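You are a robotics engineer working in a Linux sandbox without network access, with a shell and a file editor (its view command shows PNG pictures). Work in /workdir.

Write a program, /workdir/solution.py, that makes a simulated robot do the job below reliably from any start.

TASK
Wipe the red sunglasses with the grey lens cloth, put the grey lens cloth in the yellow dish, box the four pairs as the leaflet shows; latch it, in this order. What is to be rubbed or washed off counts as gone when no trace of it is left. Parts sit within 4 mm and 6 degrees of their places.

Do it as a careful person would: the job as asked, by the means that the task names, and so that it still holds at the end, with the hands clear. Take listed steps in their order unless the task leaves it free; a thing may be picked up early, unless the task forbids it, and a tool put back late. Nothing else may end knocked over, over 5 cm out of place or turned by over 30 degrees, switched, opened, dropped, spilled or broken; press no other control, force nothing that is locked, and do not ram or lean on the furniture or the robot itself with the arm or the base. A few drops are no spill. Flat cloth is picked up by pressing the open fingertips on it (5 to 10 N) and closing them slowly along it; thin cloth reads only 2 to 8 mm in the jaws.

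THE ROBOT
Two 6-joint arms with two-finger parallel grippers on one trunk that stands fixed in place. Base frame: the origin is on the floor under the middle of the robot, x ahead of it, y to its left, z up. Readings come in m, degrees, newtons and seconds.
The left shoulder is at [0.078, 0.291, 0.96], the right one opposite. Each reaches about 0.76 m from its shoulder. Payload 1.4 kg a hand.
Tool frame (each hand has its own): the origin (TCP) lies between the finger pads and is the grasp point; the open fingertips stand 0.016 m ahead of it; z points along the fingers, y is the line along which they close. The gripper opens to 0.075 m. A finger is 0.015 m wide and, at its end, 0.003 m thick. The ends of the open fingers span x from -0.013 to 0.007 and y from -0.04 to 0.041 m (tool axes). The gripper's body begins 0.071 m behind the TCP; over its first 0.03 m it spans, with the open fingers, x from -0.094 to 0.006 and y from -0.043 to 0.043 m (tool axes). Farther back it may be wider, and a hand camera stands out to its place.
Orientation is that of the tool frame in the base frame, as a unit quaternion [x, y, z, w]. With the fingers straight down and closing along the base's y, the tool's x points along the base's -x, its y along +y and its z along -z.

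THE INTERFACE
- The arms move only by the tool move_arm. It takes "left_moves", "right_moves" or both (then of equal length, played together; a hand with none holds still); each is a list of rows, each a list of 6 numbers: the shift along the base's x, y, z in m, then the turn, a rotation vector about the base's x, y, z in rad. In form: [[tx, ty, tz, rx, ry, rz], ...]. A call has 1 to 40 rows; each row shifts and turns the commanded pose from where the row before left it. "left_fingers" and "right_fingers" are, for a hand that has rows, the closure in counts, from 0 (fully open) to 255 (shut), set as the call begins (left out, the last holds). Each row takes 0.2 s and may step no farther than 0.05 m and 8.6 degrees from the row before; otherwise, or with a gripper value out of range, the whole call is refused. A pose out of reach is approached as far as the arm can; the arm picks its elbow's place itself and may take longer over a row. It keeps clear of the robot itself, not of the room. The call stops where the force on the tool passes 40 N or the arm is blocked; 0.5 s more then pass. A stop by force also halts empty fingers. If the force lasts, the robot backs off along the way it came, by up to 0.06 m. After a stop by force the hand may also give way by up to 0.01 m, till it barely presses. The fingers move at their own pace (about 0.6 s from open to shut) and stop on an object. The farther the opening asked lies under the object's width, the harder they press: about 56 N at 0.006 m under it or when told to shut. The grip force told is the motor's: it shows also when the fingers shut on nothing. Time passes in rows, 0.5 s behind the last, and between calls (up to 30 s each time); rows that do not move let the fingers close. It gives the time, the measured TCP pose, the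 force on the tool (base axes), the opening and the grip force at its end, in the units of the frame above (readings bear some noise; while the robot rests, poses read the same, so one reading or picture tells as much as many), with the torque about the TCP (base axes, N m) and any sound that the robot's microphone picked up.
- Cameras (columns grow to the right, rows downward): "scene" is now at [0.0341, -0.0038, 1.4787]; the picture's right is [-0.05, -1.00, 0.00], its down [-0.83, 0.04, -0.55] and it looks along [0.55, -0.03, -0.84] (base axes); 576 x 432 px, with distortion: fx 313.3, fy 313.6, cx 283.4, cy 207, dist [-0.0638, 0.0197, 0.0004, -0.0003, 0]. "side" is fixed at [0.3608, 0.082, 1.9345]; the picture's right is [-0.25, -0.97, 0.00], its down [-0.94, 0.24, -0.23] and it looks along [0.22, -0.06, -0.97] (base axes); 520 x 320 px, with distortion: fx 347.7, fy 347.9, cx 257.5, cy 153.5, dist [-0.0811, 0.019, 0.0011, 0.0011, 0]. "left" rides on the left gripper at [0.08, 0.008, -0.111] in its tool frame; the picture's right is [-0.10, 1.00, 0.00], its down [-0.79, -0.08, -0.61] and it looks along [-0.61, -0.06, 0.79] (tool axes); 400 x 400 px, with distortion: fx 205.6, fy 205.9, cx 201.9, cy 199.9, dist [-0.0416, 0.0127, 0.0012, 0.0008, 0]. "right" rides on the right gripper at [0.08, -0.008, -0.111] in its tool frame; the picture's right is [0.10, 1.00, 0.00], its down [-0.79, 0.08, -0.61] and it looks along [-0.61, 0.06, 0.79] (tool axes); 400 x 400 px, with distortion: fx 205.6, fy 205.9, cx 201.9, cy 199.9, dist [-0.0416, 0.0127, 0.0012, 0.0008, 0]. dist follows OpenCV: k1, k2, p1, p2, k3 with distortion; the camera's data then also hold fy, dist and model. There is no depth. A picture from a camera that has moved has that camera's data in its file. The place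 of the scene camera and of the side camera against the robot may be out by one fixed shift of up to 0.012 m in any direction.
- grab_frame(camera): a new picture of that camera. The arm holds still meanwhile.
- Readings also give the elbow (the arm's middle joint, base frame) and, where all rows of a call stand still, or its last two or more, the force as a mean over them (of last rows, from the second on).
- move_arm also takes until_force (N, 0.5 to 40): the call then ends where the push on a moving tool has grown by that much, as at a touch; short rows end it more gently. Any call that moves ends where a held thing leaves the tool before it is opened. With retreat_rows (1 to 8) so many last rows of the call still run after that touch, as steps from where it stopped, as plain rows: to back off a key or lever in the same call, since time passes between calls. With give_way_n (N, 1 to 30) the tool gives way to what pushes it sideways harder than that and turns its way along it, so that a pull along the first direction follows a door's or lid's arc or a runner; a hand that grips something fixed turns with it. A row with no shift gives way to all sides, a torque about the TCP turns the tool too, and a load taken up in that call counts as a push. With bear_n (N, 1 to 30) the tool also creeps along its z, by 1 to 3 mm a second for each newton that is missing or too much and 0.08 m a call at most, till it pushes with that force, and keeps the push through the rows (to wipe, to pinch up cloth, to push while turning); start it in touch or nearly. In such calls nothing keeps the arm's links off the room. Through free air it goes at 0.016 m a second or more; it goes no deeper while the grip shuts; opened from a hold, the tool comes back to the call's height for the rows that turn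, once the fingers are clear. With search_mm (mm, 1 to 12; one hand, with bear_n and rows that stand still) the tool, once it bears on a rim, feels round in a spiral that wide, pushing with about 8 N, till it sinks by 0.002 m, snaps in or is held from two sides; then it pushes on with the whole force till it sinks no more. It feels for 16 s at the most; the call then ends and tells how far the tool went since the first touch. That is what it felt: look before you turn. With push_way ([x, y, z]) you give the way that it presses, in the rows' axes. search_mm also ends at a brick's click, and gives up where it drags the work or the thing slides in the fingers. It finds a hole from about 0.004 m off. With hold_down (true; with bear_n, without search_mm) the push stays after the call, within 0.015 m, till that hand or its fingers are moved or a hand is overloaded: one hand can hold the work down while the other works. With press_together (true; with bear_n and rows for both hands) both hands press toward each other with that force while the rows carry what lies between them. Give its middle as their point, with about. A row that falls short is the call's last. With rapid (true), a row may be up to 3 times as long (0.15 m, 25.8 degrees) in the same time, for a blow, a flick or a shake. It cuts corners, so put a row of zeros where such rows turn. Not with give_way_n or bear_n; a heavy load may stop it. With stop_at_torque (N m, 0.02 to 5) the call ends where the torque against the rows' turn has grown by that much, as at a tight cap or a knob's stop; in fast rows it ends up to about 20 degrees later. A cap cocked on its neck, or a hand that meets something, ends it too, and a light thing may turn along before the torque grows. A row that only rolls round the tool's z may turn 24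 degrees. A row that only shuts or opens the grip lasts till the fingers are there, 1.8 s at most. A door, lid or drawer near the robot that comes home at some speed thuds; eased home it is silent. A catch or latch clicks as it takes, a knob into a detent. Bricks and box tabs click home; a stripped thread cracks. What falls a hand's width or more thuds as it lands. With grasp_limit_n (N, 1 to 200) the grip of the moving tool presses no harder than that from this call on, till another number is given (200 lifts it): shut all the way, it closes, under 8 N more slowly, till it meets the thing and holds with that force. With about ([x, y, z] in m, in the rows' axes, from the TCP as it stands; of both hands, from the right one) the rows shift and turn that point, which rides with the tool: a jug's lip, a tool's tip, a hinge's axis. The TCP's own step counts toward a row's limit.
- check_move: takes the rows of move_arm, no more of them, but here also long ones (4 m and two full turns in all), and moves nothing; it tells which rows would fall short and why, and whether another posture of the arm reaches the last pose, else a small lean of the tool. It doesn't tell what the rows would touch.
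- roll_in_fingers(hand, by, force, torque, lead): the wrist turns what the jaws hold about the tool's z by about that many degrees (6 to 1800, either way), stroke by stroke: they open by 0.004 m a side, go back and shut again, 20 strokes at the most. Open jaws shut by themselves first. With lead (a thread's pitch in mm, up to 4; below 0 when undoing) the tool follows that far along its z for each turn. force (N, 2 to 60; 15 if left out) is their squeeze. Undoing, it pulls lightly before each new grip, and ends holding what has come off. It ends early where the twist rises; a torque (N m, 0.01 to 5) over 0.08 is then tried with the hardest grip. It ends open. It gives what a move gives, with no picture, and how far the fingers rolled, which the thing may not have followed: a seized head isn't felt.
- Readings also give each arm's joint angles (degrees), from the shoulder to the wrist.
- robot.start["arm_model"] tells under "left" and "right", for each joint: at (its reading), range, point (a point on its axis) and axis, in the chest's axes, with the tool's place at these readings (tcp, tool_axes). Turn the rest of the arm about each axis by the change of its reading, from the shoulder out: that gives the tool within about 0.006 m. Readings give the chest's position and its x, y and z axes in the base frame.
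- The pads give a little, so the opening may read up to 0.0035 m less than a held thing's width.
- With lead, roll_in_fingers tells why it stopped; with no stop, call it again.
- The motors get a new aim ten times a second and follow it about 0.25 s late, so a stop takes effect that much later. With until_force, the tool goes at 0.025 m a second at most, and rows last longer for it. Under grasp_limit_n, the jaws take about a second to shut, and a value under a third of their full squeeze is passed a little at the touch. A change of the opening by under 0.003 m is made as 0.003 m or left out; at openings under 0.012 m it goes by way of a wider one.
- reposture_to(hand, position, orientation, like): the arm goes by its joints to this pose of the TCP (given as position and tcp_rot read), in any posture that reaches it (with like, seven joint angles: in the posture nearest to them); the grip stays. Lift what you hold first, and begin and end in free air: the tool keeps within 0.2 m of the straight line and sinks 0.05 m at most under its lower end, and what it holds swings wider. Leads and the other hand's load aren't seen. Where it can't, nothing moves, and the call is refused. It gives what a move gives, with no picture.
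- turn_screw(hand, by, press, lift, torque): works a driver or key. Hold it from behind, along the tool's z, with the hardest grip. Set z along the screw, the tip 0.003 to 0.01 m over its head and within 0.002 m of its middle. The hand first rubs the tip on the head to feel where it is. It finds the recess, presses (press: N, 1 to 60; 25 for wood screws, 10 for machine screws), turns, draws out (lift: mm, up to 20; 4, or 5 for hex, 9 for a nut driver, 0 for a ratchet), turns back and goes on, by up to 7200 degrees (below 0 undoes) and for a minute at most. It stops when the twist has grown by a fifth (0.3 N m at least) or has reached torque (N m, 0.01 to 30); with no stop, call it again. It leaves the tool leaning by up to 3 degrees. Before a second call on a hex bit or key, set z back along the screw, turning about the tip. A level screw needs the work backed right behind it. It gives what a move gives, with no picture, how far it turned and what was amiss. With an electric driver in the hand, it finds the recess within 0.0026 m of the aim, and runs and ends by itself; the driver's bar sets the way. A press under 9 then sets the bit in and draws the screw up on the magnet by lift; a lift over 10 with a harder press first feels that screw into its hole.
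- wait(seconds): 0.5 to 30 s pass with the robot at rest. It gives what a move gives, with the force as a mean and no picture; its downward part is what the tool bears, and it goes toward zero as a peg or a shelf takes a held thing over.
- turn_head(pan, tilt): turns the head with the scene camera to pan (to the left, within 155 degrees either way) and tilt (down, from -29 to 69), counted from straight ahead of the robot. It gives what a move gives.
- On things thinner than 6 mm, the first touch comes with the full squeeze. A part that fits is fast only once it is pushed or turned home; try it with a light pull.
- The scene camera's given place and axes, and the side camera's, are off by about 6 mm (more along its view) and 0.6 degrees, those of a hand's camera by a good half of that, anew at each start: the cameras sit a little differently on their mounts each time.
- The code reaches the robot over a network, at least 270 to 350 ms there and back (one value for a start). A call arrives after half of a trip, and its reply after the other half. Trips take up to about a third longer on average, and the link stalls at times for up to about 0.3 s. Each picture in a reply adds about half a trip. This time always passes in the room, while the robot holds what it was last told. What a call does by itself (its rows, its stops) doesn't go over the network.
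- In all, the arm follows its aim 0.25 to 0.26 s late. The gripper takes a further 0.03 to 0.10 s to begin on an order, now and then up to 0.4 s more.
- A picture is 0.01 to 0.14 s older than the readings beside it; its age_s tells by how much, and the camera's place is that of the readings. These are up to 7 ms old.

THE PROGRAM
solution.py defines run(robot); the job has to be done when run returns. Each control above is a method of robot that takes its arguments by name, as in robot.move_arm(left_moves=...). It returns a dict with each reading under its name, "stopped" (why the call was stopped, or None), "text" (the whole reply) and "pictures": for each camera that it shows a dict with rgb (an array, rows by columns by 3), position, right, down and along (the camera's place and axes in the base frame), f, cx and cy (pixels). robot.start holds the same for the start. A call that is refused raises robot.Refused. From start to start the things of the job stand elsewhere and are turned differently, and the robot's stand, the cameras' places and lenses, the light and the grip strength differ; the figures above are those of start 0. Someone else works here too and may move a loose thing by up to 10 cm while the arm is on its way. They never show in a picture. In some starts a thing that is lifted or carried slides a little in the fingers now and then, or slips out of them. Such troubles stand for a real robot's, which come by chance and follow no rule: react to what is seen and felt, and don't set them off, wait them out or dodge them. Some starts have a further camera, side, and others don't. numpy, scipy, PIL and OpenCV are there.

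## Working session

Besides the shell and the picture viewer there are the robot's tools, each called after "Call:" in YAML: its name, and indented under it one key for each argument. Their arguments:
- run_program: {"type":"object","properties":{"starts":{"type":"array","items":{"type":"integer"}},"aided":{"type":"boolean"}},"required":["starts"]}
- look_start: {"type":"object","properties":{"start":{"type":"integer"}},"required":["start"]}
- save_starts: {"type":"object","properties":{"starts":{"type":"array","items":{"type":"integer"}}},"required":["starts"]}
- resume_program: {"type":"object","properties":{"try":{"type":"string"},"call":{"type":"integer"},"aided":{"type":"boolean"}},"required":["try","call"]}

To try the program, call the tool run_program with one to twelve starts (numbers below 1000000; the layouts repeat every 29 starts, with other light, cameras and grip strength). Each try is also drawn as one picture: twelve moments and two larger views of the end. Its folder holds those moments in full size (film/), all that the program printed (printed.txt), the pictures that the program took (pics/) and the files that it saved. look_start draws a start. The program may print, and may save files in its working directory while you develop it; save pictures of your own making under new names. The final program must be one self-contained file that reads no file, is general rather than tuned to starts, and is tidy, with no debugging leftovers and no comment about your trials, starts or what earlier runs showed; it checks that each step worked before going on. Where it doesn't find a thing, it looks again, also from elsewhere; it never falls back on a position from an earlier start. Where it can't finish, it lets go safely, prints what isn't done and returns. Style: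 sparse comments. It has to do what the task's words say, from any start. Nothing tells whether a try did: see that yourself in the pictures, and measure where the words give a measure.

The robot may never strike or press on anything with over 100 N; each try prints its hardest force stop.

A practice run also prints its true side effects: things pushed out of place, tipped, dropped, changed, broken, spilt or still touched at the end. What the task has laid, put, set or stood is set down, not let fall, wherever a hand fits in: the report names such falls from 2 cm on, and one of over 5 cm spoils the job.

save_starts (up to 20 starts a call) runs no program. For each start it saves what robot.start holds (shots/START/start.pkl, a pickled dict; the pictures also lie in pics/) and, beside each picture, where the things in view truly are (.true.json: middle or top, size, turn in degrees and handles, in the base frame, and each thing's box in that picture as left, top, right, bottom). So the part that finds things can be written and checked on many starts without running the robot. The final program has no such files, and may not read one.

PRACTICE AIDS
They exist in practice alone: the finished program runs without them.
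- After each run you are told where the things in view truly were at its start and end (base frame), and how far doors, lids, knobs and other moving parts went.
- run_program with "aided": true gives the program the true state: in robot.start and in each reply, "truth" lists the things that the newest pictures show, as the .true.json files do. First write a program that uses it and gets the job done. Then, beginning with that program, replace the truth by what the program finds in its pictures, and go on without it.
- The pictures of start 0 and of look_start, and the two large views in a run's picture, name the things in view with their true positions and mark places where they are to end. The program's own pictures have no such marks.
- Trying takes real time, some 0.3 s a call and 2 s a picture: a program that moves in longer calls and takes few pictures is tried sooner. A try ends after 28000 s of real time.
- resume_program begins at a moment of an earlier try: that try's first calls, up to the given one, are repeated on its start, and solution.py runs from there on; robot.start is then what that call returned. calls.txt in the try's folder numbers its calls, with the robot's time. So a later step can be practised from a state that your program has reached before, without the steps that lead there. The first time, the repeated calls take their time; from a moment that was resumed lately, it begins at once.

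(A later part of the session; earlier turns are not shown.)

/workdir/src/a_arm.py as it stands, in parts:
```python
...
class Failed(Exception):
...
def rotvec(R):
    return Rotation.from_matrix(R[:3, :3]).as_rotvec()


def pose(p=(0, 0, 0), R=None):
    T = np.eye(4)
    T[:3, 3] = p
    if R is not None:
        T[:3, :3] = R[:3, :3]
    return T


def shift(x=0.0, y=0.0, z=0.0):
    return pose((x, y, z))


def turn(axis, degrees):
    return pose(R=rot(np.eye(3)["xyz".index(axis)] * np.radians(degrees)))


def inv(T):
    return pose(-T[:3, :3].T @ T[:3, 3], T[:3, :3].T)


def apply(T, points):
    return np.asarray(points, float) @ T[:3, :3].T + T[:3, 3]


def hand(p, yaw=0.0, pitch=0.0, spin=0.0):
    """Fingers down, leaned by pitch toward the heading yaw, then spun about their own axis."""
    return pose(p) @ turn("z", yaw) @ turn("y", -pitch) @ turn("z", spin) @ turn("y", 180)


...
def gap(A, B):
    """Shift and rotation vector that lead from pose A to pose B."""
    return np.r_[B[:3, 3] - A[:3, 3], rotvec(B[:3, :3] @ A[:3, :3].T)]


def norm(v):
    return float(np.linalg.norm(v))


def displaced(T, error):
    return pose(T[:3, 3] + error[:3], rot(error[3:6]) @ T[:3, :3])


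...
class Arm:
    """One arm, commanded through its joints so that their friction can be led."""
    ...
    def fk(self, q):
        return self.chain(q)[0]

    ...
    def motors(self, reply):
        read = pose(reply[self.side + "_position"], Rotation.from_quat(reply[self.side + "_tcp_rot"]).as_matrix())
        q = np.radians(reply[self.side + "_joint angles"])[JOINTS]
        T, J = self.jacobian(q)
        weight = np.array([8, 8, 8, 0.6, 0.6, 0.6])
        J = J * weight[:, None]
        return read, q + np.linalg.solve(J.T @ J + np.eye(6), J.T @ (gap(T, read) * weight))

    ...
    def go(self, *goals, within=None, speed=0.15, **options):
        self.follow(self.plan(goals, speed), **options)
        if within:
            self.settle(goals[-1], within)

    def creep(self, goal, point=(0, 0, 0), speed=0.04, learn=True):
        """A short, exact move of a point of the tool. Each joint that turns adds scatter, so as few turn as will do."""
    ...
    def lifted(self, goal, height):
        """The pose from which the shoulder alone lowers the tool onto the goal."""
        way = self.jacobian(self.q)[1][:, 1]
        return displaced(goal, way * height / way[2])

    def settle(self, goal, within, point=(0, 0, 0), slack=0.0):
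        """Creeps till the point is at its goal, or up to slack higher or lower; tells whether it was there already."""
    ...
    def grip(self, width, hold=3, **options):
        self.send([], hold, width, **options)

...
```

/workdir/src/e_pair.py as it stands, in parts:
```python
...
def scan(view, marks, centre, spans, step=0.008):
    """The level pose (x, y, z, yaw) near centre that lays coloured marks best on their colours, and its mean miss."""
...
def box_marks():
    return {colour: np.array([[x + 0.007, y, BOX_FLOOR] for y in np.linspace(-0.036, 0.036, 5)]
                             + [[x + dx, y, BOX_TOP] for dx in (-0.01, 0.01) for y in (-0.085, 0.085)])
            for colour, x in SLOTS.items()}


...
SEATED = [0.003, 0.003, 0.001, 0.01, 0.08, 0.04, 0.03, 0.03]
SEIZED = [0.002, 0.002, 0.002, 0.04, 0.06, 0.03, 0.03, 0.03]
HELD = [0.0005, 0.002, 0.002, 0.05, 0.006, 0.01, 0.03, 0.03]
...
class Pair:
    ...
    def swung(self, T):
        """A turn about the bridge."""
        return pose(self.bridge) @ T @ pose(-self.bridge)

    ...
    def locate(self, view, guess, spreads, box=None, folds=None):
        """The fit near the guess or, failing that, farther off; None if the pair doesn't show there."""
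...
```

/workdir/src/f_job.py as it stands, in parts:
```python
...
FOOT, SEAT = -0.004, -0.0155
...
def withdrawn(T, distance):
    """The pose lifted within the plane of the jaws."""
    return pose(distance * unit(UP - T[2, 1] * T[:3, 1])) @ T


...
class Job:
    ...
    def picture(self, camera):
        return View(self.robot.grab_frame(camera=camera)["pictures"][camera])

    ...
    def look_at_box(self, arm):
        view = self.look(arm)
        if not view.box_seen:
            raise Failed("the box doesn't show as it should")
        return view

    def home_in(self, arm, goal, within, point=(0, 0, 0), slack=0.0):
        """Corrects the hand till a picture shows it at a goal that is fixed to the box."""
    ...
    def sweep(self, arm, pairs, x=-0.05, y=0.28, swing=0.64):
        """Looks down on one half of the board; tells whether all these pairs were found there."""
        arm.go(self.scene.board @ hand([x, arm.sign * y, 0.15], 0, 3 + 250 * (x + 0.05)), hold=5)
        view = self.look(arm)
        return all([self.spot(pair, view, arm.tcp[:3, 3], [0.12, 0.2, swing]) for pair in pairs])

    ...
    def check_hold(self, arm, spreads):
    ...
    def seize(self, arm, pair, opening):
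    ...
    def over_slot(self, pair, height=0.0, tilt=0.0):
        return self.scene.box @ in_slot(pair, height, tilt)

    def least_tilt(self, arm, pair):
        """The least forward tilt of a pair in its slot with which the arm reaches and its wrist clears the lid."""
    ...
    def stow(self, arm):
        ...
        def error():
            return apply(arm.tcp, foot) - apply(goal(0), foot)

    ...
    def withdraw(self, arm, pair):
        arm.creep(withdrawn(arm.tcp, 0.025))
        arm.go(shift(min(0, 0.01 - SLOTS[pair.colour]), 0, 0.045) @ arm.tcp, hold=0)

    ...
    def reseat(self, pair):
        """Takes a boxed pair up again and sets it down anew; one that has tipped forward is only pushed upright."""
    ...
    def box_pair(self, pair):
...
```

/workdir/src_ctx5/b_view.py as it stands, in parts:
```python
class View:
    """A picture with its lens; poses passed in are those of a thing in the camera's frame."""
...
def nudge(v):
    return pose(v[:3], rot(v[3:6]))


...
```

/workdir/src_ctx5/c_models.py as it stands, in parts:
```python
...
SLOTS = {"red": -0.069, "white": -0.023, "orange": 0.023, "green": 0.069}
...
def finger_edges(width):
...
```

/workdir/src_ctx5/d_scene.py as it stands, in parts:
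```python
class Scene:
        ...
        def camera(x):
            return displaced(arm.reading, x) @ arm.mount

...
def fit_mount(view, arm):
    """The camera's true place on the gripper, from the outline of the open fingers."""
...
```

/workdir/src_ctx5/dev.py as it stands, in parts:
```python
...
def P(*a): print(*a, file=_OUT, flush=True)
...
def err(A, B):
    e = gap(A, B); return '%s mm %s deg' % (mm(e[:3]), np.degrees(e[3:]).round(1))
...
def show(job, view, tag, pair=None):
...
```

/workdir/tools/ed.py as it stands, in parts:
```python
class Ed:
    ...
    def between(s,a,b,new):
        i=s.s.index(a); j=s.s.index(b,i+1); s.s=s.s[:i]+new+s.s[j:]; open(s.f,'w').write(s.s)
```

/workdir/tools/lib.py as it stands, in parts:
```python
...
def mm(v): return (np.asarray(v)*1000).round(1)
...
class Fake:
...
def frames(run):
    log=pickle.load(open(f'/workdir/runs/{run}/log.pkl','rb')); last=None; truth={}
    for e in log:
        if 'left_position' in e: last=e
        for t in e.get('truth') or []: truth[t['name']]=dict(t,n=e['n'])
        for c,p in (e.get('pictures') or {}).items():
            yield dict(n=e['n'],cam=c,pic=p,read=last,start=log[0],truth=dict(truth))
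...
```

View /tmp/a.png

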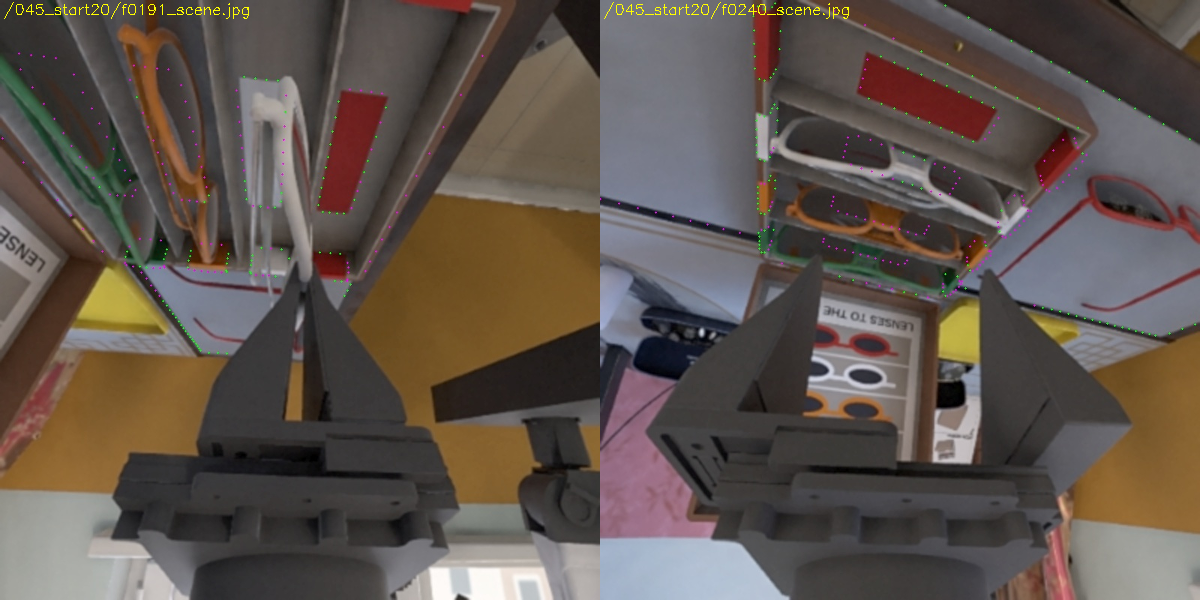

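```bash
cd /workdir && cat src/b_view.py; cd tools; cat > t.py <<'EOF'
from lib import *
for run in sorted(glob.glob('/workdir/runs/04[045]_*')):
    run=run.split('/')[-1]; F=list(frames(run))
    for side in ('left','right'):
        arm=Arm(Fake(F[0]['start']),side); fs=[f for f in F if f['cam']==side][:4]; o=''; views=[]
        for f in fs[1:]:
            arm.q=arm.motors(f['read'])[1]; arm.reading=arm.fk(arm.q); v=View(f['pic']); views.append(v)
            m,c=fit_mount(v,arm); o+=' %3d %s'%(c,mm(m[:3,3]).tolist())
        pic=dict(fs[-1]['pic'],rgb=np.mean([f['pic']['rgb'] for f in fs[1:]],axis=0).astype(np.uint8))
        m,c=fit_mount(View(pic),arm); print(run[:3],run[9:],side[0],o,'| %3d %s'%(c,mm(m[:3,3]).tolist()))
EOF
python3 t.py
```

```text
class View:
    """A picture with its lens; poses passed in are those of a thing in the camera's frame."""

    def __init__(self, picture):
        axes = np.array([picture["right"], picture["down"], picture["along"]]).T
        self.pose = pose(picture["position"], Rotation.from_matrix(axes).as_matrix())
        self.focal = np.array([picture["f"], picture.get("fy", picture["f"])])
        self.centre = np.array([picture["cx"], picture["cy"]])
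        self.dist = np.array(picture.get("dist", np.zeros(5)), float)
        self.rgb = cv2.GaussianBlur(np.asarray(picture["rgb"], np.float32), (0, 0), 0.6)
        self.free = np.ones(self.rgb.shape[:2], np.float32)

    def project(self, points):
        depth = np.maximum(points[..., 2], 0.01)
        x, y = np.clip(points[..., 0] / depth, -2, 2), np.clip(points[..., 1] / depth, -2, 2)
        k1, k2, p1, p2, k3 = self.dist
        r = x * x + y * y
        s = 1 + r * (k1 + r * (k2 + r * k3))
        bent = np.stack([x * s + 2 * p1 * x * y + p2 * (r + 2 * x * x), y * s + p1 * (r + 2 * y * y) + 2 * p2 * x * y], -1)
        return bent * self.focal + self.centre

    def rays(self, pixels):
        flat = ((np.asarray(pixels, float) - self.centre) / self.focal).reshape(-1, 1, 2)
        flat = cv2.undistortPoints(flat, np.eye(3), self.dist)[:, 0]
        return np.c_[flat, np.ones(len(flat))]

    def on_plane(self, pixels, height):
        rays = self.rays(pixels) @ self.pose[:3, :3].T
        return self.pose[:3, 3] + rays * (height - self.pose[2, 3]) / rays[:, 2:]


def sample(image, pixels):
    flat = np.asarray(pixels, np.float32).reshape(-1, pixels.shape[-2], 2)
    values = cv2.remap(image, flat[..., 0], flat[..., 1], cv2.INTER_LINEAR)
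    return values.reshape(pixels.shape[:-1] + image.shape[2:])


def unit(v):
    return v / (np.linalg.norm(v, axis=-1, keepdims=True) + 1e-12)


def nudge(v):
    return pose(v[:3], rot(v[3:6]))


def flat(v):
    return shift(*v[:3]) @ pose(R=rot(UP * v[3]))


def strip(a, b, inward, tone, count):
    """Rows of point, direction, inward direction and colour weights along a straight edge."""
    a, b = np.array(a, float), np.array(b, float)
    s = (np.arange(count)[:, None] + 0.8) / (count + 0.6)
    return np.c_[a + s * (b - a), np.tile(np.r_[unit(b - a), inward, tone], (count, 1))]


def moved(T, edges):
    return np.c_[apply(T, edges[:, :3]), edges[:, 3:6] @ T[:3, :3].T, edges[:, 6:9] @ T[:3, :3].T, edges[:, 9:]]


def in_sight(points, eye, blocks):
    way = eye - points
    t = (blocks.reshape(1, -1, 2, 3) - (points + 0.0005 * unit(way))[:, None, None]) / (way[:, None, None] + 1e-12)
    enter, leave = t.min(2).max(-1), t.max(2).min(-1)
    return ~((enter < leave) & (leave > 0) & (enter < 1)).any(1)


def find_edges(view, edges, reach, masked=True):
    """Searches across each edge for the step up into its colour."""
    at = view.project(edges[:, :3])
    along = unit(view.project(edges[:, :3] + 0.001 * edges[:, 3:6]) - at)
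    normal = np.c_[-along[:, 1], along[:, 0]]
    normal *= np.sign(((view.project(edges[:, :3] + 0.001 * edges[:, 6:9]) - at) * normal).sum(1))[:, None]
    offsets = np.arange(-reach - 1.5, reach + 1.6, 0.5)
    pixels = at[:, None] + offsets[:, None] * normal[:, None]
    level = (sample(view.rgb, pixels) * edges[:, None, 9:12]).sum(-1)
    free = sample(view.free if masked else np.ones_like(view.free), pixels) > 0.99
    step, offsets = (level[:, 4:] - level[:, :-4]) * (free[:, 4:] & free[:, :-4]), offsets[2:-2]
    peaks = step[:, 1:-1] * ((step[:, 1:-1] >= step[:, :-2]) & (step[:, 1:-1] >= step[:, 2:]))
    k = 1 + (peaks * (1 - 0.4 * (offsets[1:-1] / reach) ** 2)).argmax(1)
    a, b, c = (step[np.arange(len(k)), k + i] for i in (-1, 0, 1))
    offset = offsets[k] + 0.25 * (a - c) / np.minimum(a - 2 * b + c, -1e-6)
    shown = free[:, free.shape[1] // 2] & (edges[:, 2] > 0.02)
    found = shown & (b > 5) & (b >= np.maximum(a, c)) & (np.minimum(a, c) > 0)
    return shown, found, at + offset[:, None] * normal, normal


class Fit:
    """Robust fit of the numbers that place a model's edges, under a Gaussian prior."""

    def __init__(self, view, model, mean, cov, reaches, start=None, visible=None, masked=True):
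        x, info = np.array(mean if start is None else start, float), np.linalg.inv(cov)
        for reach in reaches:
            edges = model(x)
            shown, found, target, normal = find_edges(view, edges, reach, masked)
            if visible:
                shown &= visible(x)
            found &= shown

            def misfit(x):
                return ((view.project(model(x)[found, :3]) - target[found]) * normal[found]).sum(1)

            r = misfit(x)
            J = np.array([(misfit(x + 1e-5 * e) - r) / 1e-5 for e in np.eye(len(x))]).T
            step = np.zeros(len(x))
            for scale in np.geomspace(reach / 2, reach / 4, 6):
                weighted = J.T / (1 + ((r + J @ step) / scale) ** 2) ** 2
                step = -np.linalg.solve(weighted @ J + info, weighted @ r + info @ (x - mean))
            x = x + step
        self.x, self.cov, self.shown = x, np.linalg.inv(weighted @ J + info), shown
        self.good = found.copy()
        self.good[found] = np.abs(r + J @ step) < 1
        self.count, self.share = self.good.sum(), self.good.sum() / max(shown.sum(), 1)


def likeliest(view, model, mean, cov, shown):
    """A start for a fit: draws from the prior, bred toward the most contrast along the edges."""
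    edges = model(mean)
    shown = shown & (sample(view.free, view.project(edges[:, :3])) > 0.5) & (edges[:, 2] > 0.02)
    if not shown.any():
        return mean
    edges, root = edges[shown], np.linalg.cholesky(cov)
    at = view.project(edges[:, :3])
    inward = unit(view.project(edges[:, :3] + 0.001 * edges[:, 6:9]) - at)
    J = np.array([(view.project(model(mean + 0.01 * e)[shown, :3]) - at) / 0.01 for e in root.T])
    random = np.random.default_rng(0)
    draws = np.r_[np.zeros((1, len(mean))), random.normal(size=(3000, len(mean)))]
    for blur in (4, 3, 2, 1.5):
        image = cv2.GaussianBlur(view.rgb, (0, 0), blur)
        pixels = at + np.tensordot(draws, J, 1)
        step = ((sample(image, pixels + blur * inward) - sample(image, pixels - blur * inward)) * edges[:, 9:]).sum(-1)
        score = (np.clip(step / 20, -0.3, 1) * sample(view.free, pixels)).sum(1) - 0.1 * (draws ** 2).sum(1)
        best = draws[np.argsort(-score)[:40]]
        a, b, c = best[random.integers(40, size=(3, 800))]
        draws = np.r_[best, a + 0.5 * (b - c)]
    return mean + root @ best[0]
040 0 l   76 [82.8, 10.0, -116.2]  86 [82.9, 9.9, -116.3]  94 [82.5, 10.1, -116.0] | 106 [82.6, 10.1, -116.0]
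040 0 r   72 [78.5, -6.7, -112.7]  94 [78.8, -6.7, -113.6]  96 [78.8, -6.5, -113.7] | 106 [78.6, -6.5, -113.4]
040 10 l   85 [79.1, 9.2, -113.8]  88 [79.0, 9.3, -113.1]  92 [79.0, 9.1, -113.1] | 106 [79.1, 9.2, -113.4]
040 10 r   75 [80.3, -7.0, -112.3]  85 [80.4, -7.0, -112.8]  98 [80.6, -6.9, -112.9] | 104 [80.6, -7.0, -112.8]
040 11 l   87 [82.2, 10.4, -112.3]  86 [82.4, 10.3, -112.5]  93 [82.2, 10.2, -112.3] | 106 [82.3, 10.3, -112.4]
040 11 r   77 [80.8, -3.7, -113.5]  92 [80.8, -3.5, -113.5]  97 [80.8, -3.7, -113.8] | 104 [80.7, -3.7, -113.7]
040 12 l   87 [81.9, 9.1, -114.3]  87 [81.9, 9.1, -113.6]  98 [81.6, 9.1, -113.6] | 104 [81.8, 9.1, -113.8]
040 12 r   62 [78.3, -8.5, -113.3]  91 [79.0, -8.3, -114.1]  95 [78.6, -8.4, -113.7] | 105 [78.6, -8.3, -113.7]
040 3 l   82 [80.3, 4.7, -114.5]  85 [80.2, 4.6, -114.9]  91 [80.3, 4.5, -114.7] | 103 [80.2, 4.6, -114.6]
040 3 r   89 [77.5, -7.5, -109.0]  87 [77.8, -7.5, -109.1]  96 [77.7, -7.6, -109.1] | 108 [77.6, -7.7, -109.1]
040 4 l   78 [77.4, 8.8, -110.0]  85 [77.5, 8.7, -110.2]  92 [77.4, 8.8, -110.3] | 109 [77.5, 8.8, -110.2]
040 4 r   89 [82.0, -8.9, -120.5]  93 [82.1, -8.7, -120.7]  93 [82.1, -8.9, -120.9] | 108 [82.1, -8.9, -120.7]
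040 5 l   81 [80.4, 8.8, -111.2]  88 [80.4, 8.6, -110.9]  94 [80.3, 8.8, -111.2] | 108 [80.3, 8.7, -111.2]
040 5 r   92 [75.2, -7.0, -109.6]  94 [75.4, -7.1, -109.8]  98 [75.3, -7.1, -109.8] | 108 [75.4, -7.1, -109.8]
040 6 l   80 [83.1, 8.4, -112.1]  86 [82.9, 8.3, -111.9]  95 [82.9, 8.2, -112.1] | 110 [83.0, 8.3, -111.9]
040 6 r   81 [86.4, -6.8, -117.3]  89 [86.5, -6.5, -117.7]  98 [86.6, -6.9, -117.6] | 106 [86.6, -6.9, -117.5]
044 0 l   72 [82.9, 10.1, -116.4]  83 [82.8, 9.9, -116.3]  93 [82.5, 9.9, -116.0] | 105 [82.7, 9.9, -116.1]
044 0 r   71 [78.4, -6.8, -112.3]  90 [78.8, -6.6, -113.8]  95 [78.8, -6.6, -113.7] | 107 [78.7, -6.6, -113.3]
044 10 l   84 [79.1, 9.2, -113.8]  88 [78.9, 9.3, -113.0]  92 [78.9, 9.3, -113.0] | 107 [79.1, 9.3, -113.4]
044 10 r   77 [80.4, -7.1, -112.5]  86 [80.4, -7.0, -112.7]  96 [80.7, -6.9, -112.8] | 102 [80.6, -6.9, -112.8]
044 11 l   94 [82.3, 10.5, -112.9]  85 [82.3, 10.2, -112.4]  94 [82.2, 10.2, -112.4] | 105 [82.3, 10.3, -112.6]
044 11 r   78 [80.7, -3.6, -113.3]  92 [80.8, -3.7, -113.5]  97 [80.8, -3.6, -113.7] | 104 [80.8, -3.7, -113.6]
044 7 l   92 [79.1, 6.5, -106.5]  88 [78.9, 6.4, -106.6]  86 [79.0, 6.3, -106.5] | 110 [79.1, 6.3, -106.4]
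044 7 r   57 [77.7, -10.7, -111.6]  90 [77.8, -11.0, -111.3]  97 [77.9, -10.9, -111.2] | 105 [77.9, -10.9, -111.2]
044 8 l   80 [75.6, 8.1, -108.0]  78 [75.7, 8.1, -107.8]  92 [75.5, 8.2, -108.1] | 102 [75.7, 8.1, -107.9]
044 8 r   62 [84.7, -7.8, -117.5]  98 [85.0, -7.7, -118.2]  97 [84.9, -7.8, -118.6] | 109 [85.0, -7.7, -118.5]
044 9 l   97 [78.8, 8.6, -109.8]  79 [78.8, 8.4, -109.6]  95 [78.7, 8.6, -109.9] | 109 [78.7, 8.6, -109.8]
044 9 r   71 [76.7, -3.4, -104.4]  89 [76.8, -3.4, -104.1]  95 [76.7, -3.5, -104.2] | 102 [76.7, -3.5, -104.2]
045 0 l   74 [82.8, 10.0, -116.2]  86 [82.9, 9.9, -116.1]  93 [82.6, 10.1, -116.0] | 106 [82.7, 10.1, -116.0]
045 0 r   65 [78.4, -6.8, -112.1]  92 [78.7, -6.7, -113.6]  95 [78.8, -6.6, -113.7] | 106 [78.7, -6.7, -113.5]
045 11 l   92 [82.4, 10.5, -113.1]  83 [82.3, 10.3, -112.2]  96 [82.2, 10.2, -112.3] | 106 [82.4, 10.2, -112.6]
045 11 r   78 [80.8, -3.7, -113.5]  87 [80.8, -3.7, -113.6]  97 [80.8, -3.7, -113.8] | 104 [80.8, -3.7, -113.7]
045 12 l   85 [82.1, 9.2, -114.4]  82 [81.8, 9.1, -113.5]  95 [81.6, 9.1, -113.6] | 104 [81.8, 9.1, -113.8]
045 12 r   65 [78.4, -8.3, -113.4]  88 [78.9, -8.4, -113.9]  96 [78.6, -8.5, -113.8] | 105 [78.6, -8.4, -113.7]
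045 20 l   84 [77.1, 9.0, -107.2]  84 [76.8, 9.1, -106.7]  88 [76.8, 8.9, -106.5] | 107 [77.0, 8.9, -106.6]
045 20 r   48 [80.1, -5.6, -120.2]  92 [77.8, -7.8, -107.9]  97 [77.6, -7.8, -107.9] | 104 [77.6, -7.8, -107.8]
045 3 l   78 [80.2, 4.6, -114.3]  87 [80.3, 4.6, -114.9]  91 [80.3, 4.6, -114.7] | 104 [80.2, 4.6, -114.6]
045 3 r   88 [77.6, -7.6, -109.0]  89 [77.8, -7.4, -109.1]  95 [77.7, -7.6, -109.1] | 107 [77.6, -7.7, -109.1]
045 9 l   95 [78.7, 8.6, -109.5]  78 [78.9, 8.5, -110.1]  91 [78.7, 8.6, -109.8] | 108 [78.7, 8.6, -109.6]
045 9 r   71 [77.0, -3.5, -105.2]  87 [76.8, -3.3, -104.1]  93 [76.7, -3.5, -104.2] | 104 [76.8, -3.5, -104.4]
```

```bash
cd /workdir && grep -A3 "^before" runs/045_start3/out.txt | head -4 | cut -c1-150; cd tools && cat > t.py <<'EOF'
from ed import Ed
R=Ed('d_scene.py')
R.between("def fit_mount(","    mean, cov = np.zeros(6), np.diag([0.0025",'''def fit_mount(pictures, arm):
    """The camera's true place on the gripper, from the outline of the open fingers in the mean of its pictures."""
    view = View(dict(pictures[-1], rgb=np.mean([picture["rgb"] for picture in pictures], axis=0)))
    given, edges = inv(arm.fk(arm.q)) @ view.pose, finger_edges(arm.width)
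''')
R('''    return given @ nudge(fit.x), fit.count''','''    P('mount', fit.count, mm((given @ nudge(fit.x))[:3, 3]))  #D
    if fit.share < 0.6:
        raise Failed("the %s camera doesn't show its fingers" % arm.side)
    return given @ nudge(fit.x)''')
R("""        def camera(x):
            return displaced(arm.reading, x) @ arm.mount""","""        def camera(x):
            return displaced(reading, x) @ arm.mount""")
R("        mean = A @ self.x\n","        mean, reading = A @ self.x, arm.fk(arm.q)\n")
R=Ed('a_arm.py')
R("        self.reading = self.fk(self.q)\n","")
R("self.reading, self.q, np.zeros(6)","self.fk(self.q), self.q, np.zeros(6)")
R=Ed('f_job.py')
R('''    def picture(self, camera):
        return View(self.robot.grab_frame(camera=camera)["pictures"][camera])

    def look(self, arm, update=True):
        view = self.picture(arm.side)
''','''    def picture(self, camera):
        return self.robot.grab_frame(camera=camera)["pictures"][camera]

    def look(self, arm, update=True):
        view = View(self.picture(arm.side))
''')
R('scan(self.picture("scene"), box_marks(), [0.48','scan(View(self.picture("scene")), box_marks(), [0.48')
R('scan(self.picture("scene"), box_marks(), self','scan(View(self.picture("scene")), box_marks(), self')
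R('view = self.picture("scene")','view = View(self.picture("scene"))')
R.between("            s, mounts, seen = arm.sign","            self.sweep(arm, [pair for",'''            s, pictures = arm.sign, [self.picture(arm.side)]
            for goal in (hand([-0.05, s * 0.26, 0.15]), hand([0, s * 0.05, 0.15], -s * 20, 25)):
                arm.go(self.scene.box @ goal, hold=5)
                pictures.append(self.picture(arm.side))
            arm.mount = fit_mount(pictures, arm)
            self.look_at_box(arm)
            arm.go(self.scene.box @ hand([-0.01, 0, 0.10], -s * 90, 30), hold=5)
            self.look(arm)
''')
R('''        pair, foot = arm.held, apply(arm.held.in_hand, [FOOT, 0, 0])

        def goal(height):
            return arm.lifted(self.over_slot(pair, 0, tilt) @ inv(pair.in_hand), height)
''','''        """Sets the pair down a little short if the opening jaws will nudge its temples."""
        pair, foot = arm.held, apply(arm.held.in_hand, [FOOT, 0, 0])
        short = shift(min(0, pair.opening - RELEASE) / 3.5)

        def goal(height):
            return arm.lifted(short @ self.over_slot(pair, 0, tilt) @ inv(pair.in_hand), height)
''')
R("FOOT, SEAT = -0.004, -0.0155","FOOT, SEAT, RELEASE = -0.004, -0.0155, 0.0126")
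R('''        arm.grip(pair.opening, hold=4)
        if tilt > 5:
            arm.creep(displaced(arm.tcp, [0.0005 * tilt, 0, 0.002, 0, -0.004 * tilt, 0]), speed=0.02)
''','''        arm.grip(RELEASE, hold=4)
        if tilt > 4:
            released, bridge = arm.tcp, apply(pair.in_hand, pair.bridge)
            for share in (0.7, 1):
                arm.settle(displaced(released, share * tilt * np.array([0.00055, 0, 0, 0, -0.003, 0])), 0.0012, bridge, 0.002)
''')
R('''        for tilt in (0, 18, -18):
            fit = pair.locate(view, self.over_slot(pair, 0, tilt), SEATED, self.scene.box)
            show(self, view, 'stowed', pair)  #D
            if fit:
                pair.pose, error = fit.pose, gap(self.over_slot(pair) @ shift(z=0.022), fit.pose @ shift(z=0.022))
                P('   off', mm(error[:3]), np.degrees(error[3:]).round(1))  #D
                return max(norm(error[:3]) / 0.004, norm(error[3:]) / np.radians(6))
        raise Failed("the %s pair doesn't show in its slot" % pair.colour)
''','''        guesses = [shift(back) @ self.over_slot(pair, 0, tilt) for tilt, back in ((0, 0), (18, 0), (35, 0.005), (55, 0.018))]
        fit = pair.locate(view, guesses, SEATED, self.scene.box)
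        show(self, view, 'stowed', pair)  #D
        if not fit:
            raise Failed("the %s pair doesn't show in its slot" % pair.colour)
        pair.pose, error = fit.pose, gap(self.over_slot(pair) @ shift(z=0.022), fit.pose @ shift(z=0.022))
        P('   off', mm(error[:3]), np.degrees(error[3:]).round(1))  #D
        return max(norm(error[:3]) / 0.004, norm(error[3:]) / np.radians(6))
''')
R.between("    def reseat(","    def box_pair(",'''    def reseat(self, pair):
        """Takes a boxed pair up again, however it leans, and stows it anew."""
        arm, place = pair.boxed_by, inv(self.scene.box) @ pair.pose
        extra = min(0, -np.degrees(rotvec(place)[1]) - self.least_tilt(arm, pair))
        grasp = withdrawn(pose(pair.bridge + [0, arm.sign * 0.006, 0], inv(pair.in_hand)), 0.006)

        def goal(height):
            return withdrawn(self.scene.box @ place @ pair.swung(turn("y", extra)) @ grasp, height)

        arm.go(shift(min(0, 0.01 - SLOTS[pair.colour]), 0, 0.035) @ goal(0.035), goal(0.035), width=pair.opening, hold=4)
        self.look_at_box(arm)
        arm.settle(goal(0.03), 0.002, slack=0.004)
        for _ in range(3):
            arm.creep(goal(0.016))
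            self.home_in(arm, goal(0.015), 0.0008, slack=0.002)
            arm.creep(goal(0.001), learn=False)
            P('grasp err', err(goal(0), arm.tcp))  #D
            if norm(gap(goal(0), arm.tcp)[:3]) < 0.005:
                self.seize(arm, pair, RELEASE)
                break
        self.withdraw(arm, pair)
        if arm.held:
            pair.in_hand, pair.boxed_by = inv(grasp), None
            self.stow(arm, SEIZED)

''')
R('''    def stow(self, arm):''','''    def stow(self, arm, spreads=HELD):''')
R('''hold=5)
        self.check_hold(arm, HELD)
        tilt =''','''hold=5)
        self.check_hold(arm, spreads)
        tilt =''')
R=Ed('e_pair.py')
R('''    def locate(self, view, guess, spreads, box=None, folds=None):
        """The fit near the guess or, failing that, farther off; None if the pair doesn't show there."""''','''    def locate(self, view, guesses, spreads, box=None, folds=None):
        """The fit near a guess or, failing that, farther off; None if the pair doesn't show there."""''')
R("""            for angles in [self.folds] if folds is None else folds:""","""            for guess, angles in product(np.reshape(guesses, (-1, 4, 4)), [self.folds] if folds is None else folds):""")
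EOF
python3 t.py; cd ..; grep -n "reading" src/*.py | grep -v '"""'; echo "def P(*a): print(*a)" >> tools/lib.py; ./b.sh full
```

```text
before TRUE(0) [57.  1. 31.] yaw -1.0 tilt 14 folds [83.5, 88.5]
      creep [ 0.    0.    0.   -1.36  0.88 -0.63] [ 0.    0.04 -0.02  0.36  0.05 -0.04] [-1.  -0.7 -0.8 -0.3  1.   0.2]
after TRUE(0) [56.  0. 29.] yaw 0.0 tilt 17 folds [83.5, 88.5] 0.0119
      creep [ 0.   -3.05  0.    2.88 -0.48  0.  ] [ 0.    0.3  -0.61  0.35 -0.04  0.  ] [0.9 0.6 0.1 0.4 0.  0.1]
src/d_scene.py:39:        mean, reading = A @ self.x, arm.fk(arm.q)
src/d_scene.py:46:            return displaced(reading, x) @ arm.mount
```

Call:
run_program:
  starts: [0,20,21,22,23,24]
  aided: true

```text
start 0: the program ran to its end; ended at 763 s after 317 calls; force stops 0; side effects: none; picture: runs/046_start0/film.png
truly, at the start (base frame, m): red sunglasses middle [0.426, 0.195, 0.776], turned -90.0 degrees; dish top [0.686, 0.219, 0.754], turned -90.0 degrees; green sunglasses middle [0.426, -0.195, 0.776], turned -90.0 degrees; orange sunglasses middle [0.423, 0.365, 0.775], turned -90.0 degrees; white sunglasses middle [0.426, -0.37, 0.776], turned -90.0 degrees; sunglasses box middle [0.487, 0.0, 0.769], turned -90.0 degrees; padded display board middle [0.487, 0.0, 0.751], turned -90.0 degrees; green sunglasses right temple middle [0.515, -0.12, 0.776], turned to 0.0 degrees (shut 88.0, open 0.0); red sunglasses left temple middle [0.515, 0.12, 0.775], turned to 0.0 degrees (shut 84.0, open 0.0); red sunglasses right temple middle [0.515, 0.27, 0.775], turned to 0.0 degrees (shut 88.0, open 0.0); orange sunglasses left temple middle [0.51, 0.301, 0.776], turned to 0.0 degrees (shut 84.0, open 0.0); brass clasp middle [0.63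, 0.0, 0.991], turned to 90.0 degrees (shut 0.0, open 90.0); sunglasses box lid middle [0.623, 0.0, 0.877], turned to 100.0 degrees (shut 0.0, open 100.0); green sunglasses left temple middle [0.515, -0.27, 0.776], turned to 0.0 degrees (shut 84.0, open 0.0); white sunglasses right temple middle [0.515, -0.295, 0.775], turned to 0.0 degrees (shut 88.0, open 0.0); orange sunglasses right temple middle [0.51, 0.429, 0.776], turned to 0.0 degrees (shut 88.0, open 0.0)
truly, at the end (base frame, m): red sunglasses middle [0.411, -0.001, 0.782], turned -90.0 degrees; dish top [0.686, 0.219, 0.754], turned -90.0 degrees; green sunglasses middle [0.548, 0.0, 0.782], turned -91.0 degrees; orange sunglasses middle [0.5, -0.002, 0.781], turned -90.0 degrees; white sunglasses middle [0.458, 0.0, 0.782], turned -89.0 degrees; brass clasp middle [0.387, 0.0, 0.778], turned to 0.0 degrees (shut 0.0, open 90.0); red sunglasses right temple middle [0.419, -0.006, 0.781], turned to 88.5 degrees (shut 88.0, open 0.0); red sunglasses left temple middle [0.426, 0.004, 0.781], turned to 83.5 degrees (shut 84.0, open 0.0); sunglasses box lid middle [0.486, 0.0, 0.807], turned to -0.0 degrees (shut 0.0, open 100.0); white sunglasses left temple middle [0.473, 0.005, 0.781], turned to 83.5 degrees (shut 84.0, open 0.0); white sunglasses right temple middle [0.466, -0.006, 0.781], turned to 88.5 degrees (shut 88.0, open 0.0); orange sunglasses right temple middle [0.505, -0.018, 0.782], turned to 88.5 degrees (shut 88.0, open 0.0)
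truly, parts that move: green sunglasses right temple turns from 88 (shut) to 0 (open) degrees: 0 at the start, 0 to 88.5 on the way, 88.5 at the end; red sunglasses left temple turns from 84 (shut) to 0 (open) degrees: 0 at the start, 0 to 83.5 on the way, 83.5 at the end; red sunglasses right temple turns from 88 (shut) to 0 (open) degrees: 0 at the start, 0 to 88.5 on the way, 88.5 at the end; orange sunglasses left temple turns from 84 (shut) to 0 (open) degrees: 0 at the start, 0 to 83.5 on the way, 83.3 at the end; brass clasp turns from 0 (shut) to 90 (open) degrees: 90 at the start, -0 to 90 on the way, 0 at the end; sunglasses box lid turns from 0 (shut) to 100 (open) degrees: 100 at the start, -0 to 100 on the way, -0 at the end; green sunglasses left temple turns from 84 (shut) to 0 (open) degrees: 0 at the start, 0 to 83.5 on the way, 83.5 at the end; white sunglasses right temple turns from 88 (shut) to 0 (open) degrees: 0 at the start, 0 to 88.5 on the way, 88.5 at the end

start 20: the program ran to its end; ended at 757 s after 325 calls; force stops 0; side effects: none; picture: runs/046_start20/film.png
truly, at the start (base frame, m): red sunglasses middle [0.426, 0.195, 0.776], turned -90.0 degrees; dish top [0.686, 0.219, 0.754], turned -90.0 degrees; green sunglasses middle [0.426, -0.195, 0.776], turned -90.0 degrees; orange sunglasses middle [0.423, 0.365, 0.775], turned -90.0 degrees; white sunglasses middle [0.426, -0.37, 0.776], turned -90.0 degrees; red sunglasses left temple middle [0.515, 0.12, 0.775], turned to 0.0 degrees (shut 84.0, open 0.0); red sunglasses right temple middle [0.515, 0.27, 0.775], turned to 0.0 degrees (shut 88.0, open 0.0); green sunglasses right temple middle [0.515, -0.12, 0.776], turned to 0.0 degrees (shut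 88.0, open 0.0); orange sunglasses left temple middle [0.51, 0.301, 0.776], turned to 0.0 degrees (shut 84.0, open 0.0); sunglasses box middle [0.487, 0.0, 0.769], turned -90.0 degrees; padded display board middle [0.487, 0.0, 0.751], turned -90.0 degrees; green sunglasses left temple middle [0.515, -0.27, 0.776], turned to 0.0 degrees (shut 84.0, open 0.0); brass clasp middle [0.63, 0.0, 0.991], turned to 90.0 degrees (shut 0.0, open 90.0); sunglasses box lid middle [0.623, 0.0, 0.877], turned to 100.0 degrees (shut 0.0, open 100.0); white sunglasses right temple middle [0.515, -0.295, 0.775], turned to 0.0 degrees (shut 88.0, open 0.0); orange sunglasses right temple middle [0.51, 0.429, 0.776], turned to 0.0 degrees (shut 88.0, open 0.0)
truly, at the end (base frame, m): dish top [0.686, 0.219, 0.754], turned -90.0 degrees; orange sunglasses middle [0.498, 0.001, 0.781], turned -90.0 degrees; white sunglasses middle [0.457, 0.001, 0.782], turned -88.0 degrees; brass clasp middle [0.387, 0.0, 0.778], turned to 0.0 degrees (shut 0.0, open 90.0); sunglasses box lid middle [0.486, 0.0, 0.807], turned to -0.0 degrees (shut 0.0, open 100.0)
truly, parts that move: red sunglasses left temple turns from 84 (shut) to 0 (open) degrees: 0 at the start, 0 to 83.5 on the way, 83.5 at the end; red sunglasses right temple turns from 88 (shut) to 0 (open) degrees: 0 at the start, 0 to 88.5 on the way, 88.5 at the end; green sunglasses right temple turns from 88 (shut) to 0 (open) degrees: 0 at the start, 0 to 88.5 on the way, 88.5 at the end; orange sunglasses left temple turns from 84 (shut) to 0 (open) degrees: 0 at the start, 0 to 83.5 on the way, 83.3 at the end; green sunglasses left temple turns from 84 (shut) to 0 (open) degrees: 0 at the start, 0 to 83.5 on the way, 83.5 at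 the end; brass clasp turns from 0 (shut) to 90 (open) degrees: 90 at the start, -0 to 90 on the way, 0 at the end; sunglasses box lid turns from 0 (shut) to 100 (open) degrees: 100 at the start, -0 to 100 on the way, -0 at the end; white sunglasses right temple turns from 88 (shut) to 0 (open) degrees: 0 at the start, 0 to 88.5 on the way, 88.5 at the end

start 21: the program ran to its end; ended at 743 s after 318 calls; force stops 0; side effects: none; picture: runs/046_start21/film.png
truly, at the start (base frame, m): red sunglasses middle [0.376, 0.245, 0.776], turned -90.0 degrees; dish top [0.636, 0.269, 0.754], turned -90.0 degrees; green sunglasses middle [0.376, -0.145, 0.776], turned -90.0 degrees; orange sunglasses middle [0.373, 0.415, 0.775], turned -90.0 degrees; white sunglasses middle [0.376, -0.32, 0.776], turned -90.0 degrees; red sunglasses right temple middle [0.465, 0.32, 0.775], turned to 0.0 degrees (shut 88.0, open 0.0); orange sunglasses left temple middle [0.46, 0.351, 0.776], turned to 0.0 degrees (shut 84.0, open 0.0); sunglasses box middle [0.437, 0.05, 0.769], turned -90.0 degrees; red sunglasses left temple middle [0.465, 0.17, 0.775], turned to 0.0 degrees (shut 84.0, open 0.0); green sunglasses right temple middle [0.465, -0.07, 0.776], turned to 0.0 degrees (shut 88.0, open 0.0); padded display board middle [0.437, 0.05, 0.751], turned -90.0 degrees; orange sunglasses right temple middle [0.46, 0.479, 0.776], turned to 0.0 degrees (shut 88.0, open 0.0); brass clasp middle [0.58, 0.05, 0.991], turned to 90.0 degrees (shut 0.0, open 90.0); sunglasses box lid middle [0.573, 0.05, 0.877], turned to 100.0 degrees (shut 0.0, open 100.0); green sunglasses left temple middle [0.465, -0.22, 0.776], turned to 0.0 degrees (shut 84.0, open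 0.0); white sunglasses right temple middle [0.465, -0.245, 0.775], turned to 0.0 degrees (shut 88.0, open 0.0)
truly, at the end (base frame, m): red sunglasses middle [0.361, 0.051, 0.782], turned -90.0 degrees; dish top [0.636, 0.269, 0.754], turned -90.0 degrees; green sunglasses middle [0.498, 0.05, 0.782], turned -90.0 degrees; white sunglasses middle [0.408, 0.051, 0.782], turned -90.0 degrees; brass clasp middle [0.337, 0.05, 0.778], turned to 0.0 degrees (shut 0.0, open 90.0); sunglasses box lid middle [0.436, 0.05, 0.807], turned to -0.0 degrees (shut 0.0, open 100.0); sunglasses box middle [0.436, 0.05, 0.769], turned -90.0 degrees; padded display board middle [0.437, 0.05, 0.751], turned -90.0 degrees; yellow dish middle [0.636, 0.269, 0.759], turned -90.0 degrees; spray cap middle [0.675, -0.209, 0.848], turned -110.0 degrees; spray pump middle [0.675, -0.209, 0.799], turned -110.0 degrees
truly, parts that move: red sunglasses right temple turns from 88 (shut) to 0 (open) degrees: 0 at the start, 0 to 88.5 on the way, 88.5 at the end; orange sunglasses left temple turns from 84 (shut) to 0 (open) degrees: 0 at the start, 0 to 83.5 on the way, 83.3 at the end; red sunglasses left temple turns from 84 (shut) to 0 (open) degrees: 0 at the start, 0 to 83.5 on the way, 83.5 at the end; green sunglasses right temple turns from 88 (shut) to 0 (open) degrees: 0 at the start, 0 to 88.5 on the way, 88.5 at the end; orange sunglasses right temple turns from 88 (shut) to 0 (open) degrees: 0 at the start, 0 to 88.5 on the way, 88.5 at the end; brass clasp turns from 0 (shut) to 90 (open) degrees: 90 at the start, -0 to 90 on the way, 0 at the end; sunglasses box lid turns from 0 (shut) to 100 (open) degrees: 100 at the start, -0 to 100 on the way, -0 at the end; green sunglasses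 left temple turns from 84 (shut) to 0 (open) degrees: 0 at the start, 0 to 83.5 on the way, 83.5 at the end

start 22: the program ran to its end; ended at 753 s after 312 calls; force stops 0; side effects: none; picture: runs/046_start22/film.png
truly, at the start (base frame, m): red sunglasses middle [0.426, 0.195, 0.776], turned -90.0 degrees; dish top [0.686, 0.219, 0.754], turned -90.0 degrees; green sunglasses middle [0.426, -0.195, 0.776], turned -90.0 degrees; orange sunglasses middle [0.423, 0.365, 0.775], turned -90.0 degrees; white sunglasses middle [0.426, -0.37, 0.776], turned -90.0 degrees; red sunglasses right temple middle [0.515, 0.27, 0.775], turned to 0.0 degrees (shut 88.0, open 0.0); orange sunglasses left temple middle [0.51, 0.301, 0.776], turned to 0.0 degrees (shut 84.0, open 0.0); red sunglasses left temple middle [0.515, 0.12, 0.775], turned to 0.0 degrees (shut 84.0, open 0.0); sunglasses box middle [0.487, 0.0, 0.769], turned -90.0 degrees; padded display board middle [0.487, 0.0, 0.751], turned -90.0 degrees; green sunglasses right temple middle [0.515, -0.12, 0.776], turned to 0.0 degrees (shut 88.0, open 0.0); orange sunglasses right temple middle [0.51, 0.429, 0.776], turned to 0.0 degrees (shut 88.0, open 0.0); brass clasp middle [0.63, 0.0, 0.991], turned to 90.0 degrees (shut 0.0, open 90.0); sunglasses box lid middle [0.623, 0.0, 0.877], turned to 100.0 degrees (shut 0.0, open 100.0); green sunglasses left temple middle [0.515, -0.27, 0.776], turned to 0.0 degrees (shut 84.0, open 0.0); white sunglasses right temple middle [0.515, -0.295, 0.775], turned to 0.0 degrees (shut 88.0, open 0.0)
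truly, at the end (base frame, m): dish top [0.686, 0.219, 0.754], turned -90.0 degrees; green sunglasses middle [0.547, 0.001, 0.782], turned -90.0 degrees; orange sunglasses middle [0.5, -0.001, 0.781], turned -91.0 degrees; white sunglasses middle [0.455, 0.001, 0.782], turned -91.0 degrees; brass clasp middle [0.387, 0.0, 0.778], turned to -0.0 degrees (shut 0.0, open 90.0); sunglasses box lid middle [0.486, 0.0, 0.807], turned to -0.0 degrees (shut 0.0, open 100.0)
truly, parts that move: red sunglasses right temple turns from 88 (shut) to 0 (open) degrees: 0 at the start, 0 to 88.5 on the way, 88.5 at the end; orange sunglasses left temple turns from 84 (shut) to 0 (open) degrees: 0 at the start, 0 to 83.5 on the way, 83.3 at the end; red sunglasses left temple turns from 84 (shut) to 0 (open) degrees: 0 at the start, 0 to 83.5 on the way, 83.5 at the end; green sunglasses right temple turns from 88 (shut) to 0 (open) degrees: 0 at the start, 0 to 88.5 on the way, 88.5 at the end; orange sunglasses right temple turns from 88 (shut) to 0 (open) degrees: 0 at the start, 0 to 88.5 on the way, 88.5 at the end; brass clasp turns from 0 (shut) to 90 (open) degrees: 90 at the start, -0 to 90 on the way, -0 at the end; sunglasses box lid turns from 0 (shut) to 100 (open) degrees: 100 at the start, -0 to 100 on the way, -0 at the end; green sunglasses left temple turns from 84 (shut) to 0 (open) degrees: 0 at the start, 0 to 83.5 on the way, 83.5 at the end

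start 23: the program ran to its end; ended at 753 s after 315 calls; force stops 0; side effects: none; picture: runs/046_start23/film.png
truly, at the start (base frame, m): red sunglasses middle [0.426, 0.195, 0.776], turned -90.0 degrees; dish top [0.686, 0.219, 0.754], turned -90.0 degrees; green sunglasses middle [0.426, -0.195, 0.776], turned -90.0 degrees; orange sunglasses middle [0.423, 0.365, 0.775], turned -90.0 degrees; white sunglasses middle [0.426, -0.37, 0.776], turned -90.0 degrees; red sunglasses right temple middle [0.515, 0.27, 0.775], turned to 0.0 degrees (shut 88.0, open 0.0); orange sunglasses left temple middle [0.51, 0.301, 0.776], turned to 0.0 degrees (shut 84.0, open 0.0); red sunglasses left temple middle [0.515, 0.12, 0.775], turned to 0.0 degrees (shut 84.0, open 0.0); white sunglasses left temple middle [0.515, -0.445, 0.775], turned to 0.0 degrees (shut 84.0, open 0.0); orange sunglasses right temple middle [0.51, 0.429, 0.776], turned to 0.0 degrees (shut 88.0, open 0.0); sunglasses box middle [0.487, 0.0, 0.769], turned -90.0 degrees; white sunglasses right temple middle [0.515, -0.295, 0.775], turned to 0.0 degrees (shut 88.0, open 0.0); padded display board middle [0.487, 0.0, 0.751], turned -90.0 degrees; green sunglasses left temple middle [0.515, -0.27, 0.776], turned to 0.0 degrees (shut 84.0, open 0.0); brass clasp middle [0.63, 0.0, 0.991], turned to 90.0 degrees (shut 0.0, open 90.0); sunglasses box lid middle [0.623, 0.0, 0.877], turned to 100.0 degrees (shut 0.0, open 100.0)
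truly, at the end (base frame, m): red sunglasses middle [0.412, -0.002, 0.782], turned -89.0 degrees; dish top [0.686, 0.219, 0.754], turned -90.0 degrees; green sunglasses middle [0.548, 0.001, 0.782], turned -91.0 degrees; orange sunglasses middle [0.5, 0.0, 0.781], turned -91.0 degrees; white sunglasses middle [0.456, -0.001, 0.782], turned -91.0 degrees; brass clasp middle [0.388, 0.0, 0.778], turned to 0.1 degrees (shut 0.0, open 90.0); red sunglasses left temple middle [0.427, 0.003, 0.781], turned to 83.5 degrees (shut 84.0, open 0.0); white sunglasses left temple middle [0.471, 0.004, 0.781], turned to 83.5 degrees (shut 84.0, open 0.0); sunglasses box lid middle [0.487, 0.0, 0.807], turned to -0.0 degrees (shut 0.0, open 100.0); white sunglasses right temple middle [0.464, -0.006, 0.781], turned to 88.5 degrees (shut 88.0, open 0.0)
truly, parts that move: red sunglasses right temple turns from 88 (shut) to 0 (open) degrees: 0 at the start, 0 to 88.5 on the way, 88.5 at the end; orange sunglasses left temple turns from 84 (shut) to 0 (open) degrees: 0 at the start, 0 to 83.5 on the way, 83.3 at the end; red sunglasses left temple turns from 84 (shut) to 0 (open) degrees: 0 at the start, 0 to 83.5 on the way, 83.5 at the end; white sunglasses left temple turns from 84 (shut) to 0 (open) degrees: 0 at the start, 0 to 83.5 on the way, 83.5 at the end; orange sunglasses right temple turns from 88 (shut) to 0 (open) degrees: 0 at the start, 0 to 88.5 on the way, 88.5 at the end; white sunglasses right temple turns from 88 (shut) to 0 (open) degrees: 0 at the start, 0 to 88.5 on the way, 88.5 at the end; green sunglasses left temple turns from 84 (shut) to 0 (open) degrees: 0 at the start, 0 to 83.5 on the way, 83.5 at the end; brass clasp turns from 0 (shut) to 90 (open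) degrees: 90 at the start, -0 to 90 on the way, 0.1 at the end

start 24: the program ran to its end; ended at 754 s after 313 calls; force stops 0; side effects: none; picture: runs/046_start24/film.png
truly, at the start (base frame, m): red sunglasses middle [0.426, 0.195, 0.776], turned -90.0 degrees; dish top [0.686, 0.219, 0.754], turned -90.0 degrees; green sunglasses middle [0.426, -0.195, 0.776], turned -90.0 degrees; orange sunglasses middle [0.423, 0.365, 0.775], turned -90.0 degrees; white sunglasses middle [0.426, -0.37, 0.776], turned -90.0 degrees; red sunglasses left temple middle [0.515, 0.12, 0.775], turned to 0.0 degrees (shut 84.0, open 0.0); sunglasses box middle [0.487, 0.0, 0.769], turned -90.0 degrees; red sunglasses right temple middle [0.515, 0.27, 0.775], turned to 0.0 degrees (shut 88.0, open 0.0); padded display board middle [0.487, 0.0, 0.751], turned -90.0 degrees; orange sunglasses left temple middle [0.51, 0.301, 0.776], turned to 0.0 degrees (shut 84.0, open 0.0); green sunglasses right temple middle [0.515, -0.12, 0.776], turned to 0.0 degrees (shut 88.0, open 0.0); brass clasp middle [0.63, 0.0, 0.991], turned to 90.0 degrees (shut 0.0, open 90.0); sunglasses box lid middle [0.623, 0.0, 0.877], turned to 100.0 degrees (shut 0.0, open 100.0); green sunglasses left temple middle [0.515, -0.27, 0.776], turned to 0.0 degrees (shut 84.0, open 0.0); orange sunglasses right temple middle [0.51, 0.429, 0.776], turned to 0.0 degrees (shut 88.0, open 0.0); white sunglasses right temple middle [0.515, -0.295, 0.775], turned to 0.0 degrees (shut 88.0, open 0.0)
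truly, at the end (base frame, m): dish top [0.686, 0.219, 0.754], turned -90.0 degrees; green sunglasses middle [0.55, 0.001, 0.782], turned -91.0 degrees; orange sunglasses middle [0.5, -0.001, 0.781], turned -90.0 degrees; white sunglasses middle [0.455, 0.0, 0.782], turned -91.0 degrees; brass clasp middle [0.388, 0.0, 0.778], turned to 0.4 degrees (shut 0.0, open 90.0); sunglasses box lid middle [0.487, 0.0, 0.807], turned to -0.0 degrees (shut 0.0, open 100.0)
truly, parts that move: red sunglasses left temple turns from 84 (shut) to 0 (open) degrees: 0 at the start, 0 to 83.5 on the way, 83.5 at the end; red sunglasses right temple turns from 88 (shut) to 0 (open) degrees: 0 at the start, 0 to 88.5 on the way, 88.5 at the end; orange sunglasses left temple turns from 84 (shut) to 0 (open) degrees: 0 at the start, 0 to 83.5 on the way, 83.3 at the end; green sunglasses right temple turns from 88 (shut) to 0 (open) degrees: 0 at the start, 0 to 88.5 on the way, 88.5 at the end; brass clasp turns from 0 (shut) to 90 (open) degrees: 90 at the start, 0.3 to 90 on the way, 0.4 at the end; sunglasses box lid turns from 0 (shut) to 100 (open) degrees: 100 at the start, -0 to 100 on the way, -0 at the end; green sunglasses left temple turns from 84 (shut) to 0 (open) degrees: 0 at the start, 0 to 83.5 on the way, 83.5 at the end; orange sunglasses right temple turns from 88 (shut) to 0 (open) degrees: 0 at the start, 0 to 88.5 on the way, 88.5 at the end
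```

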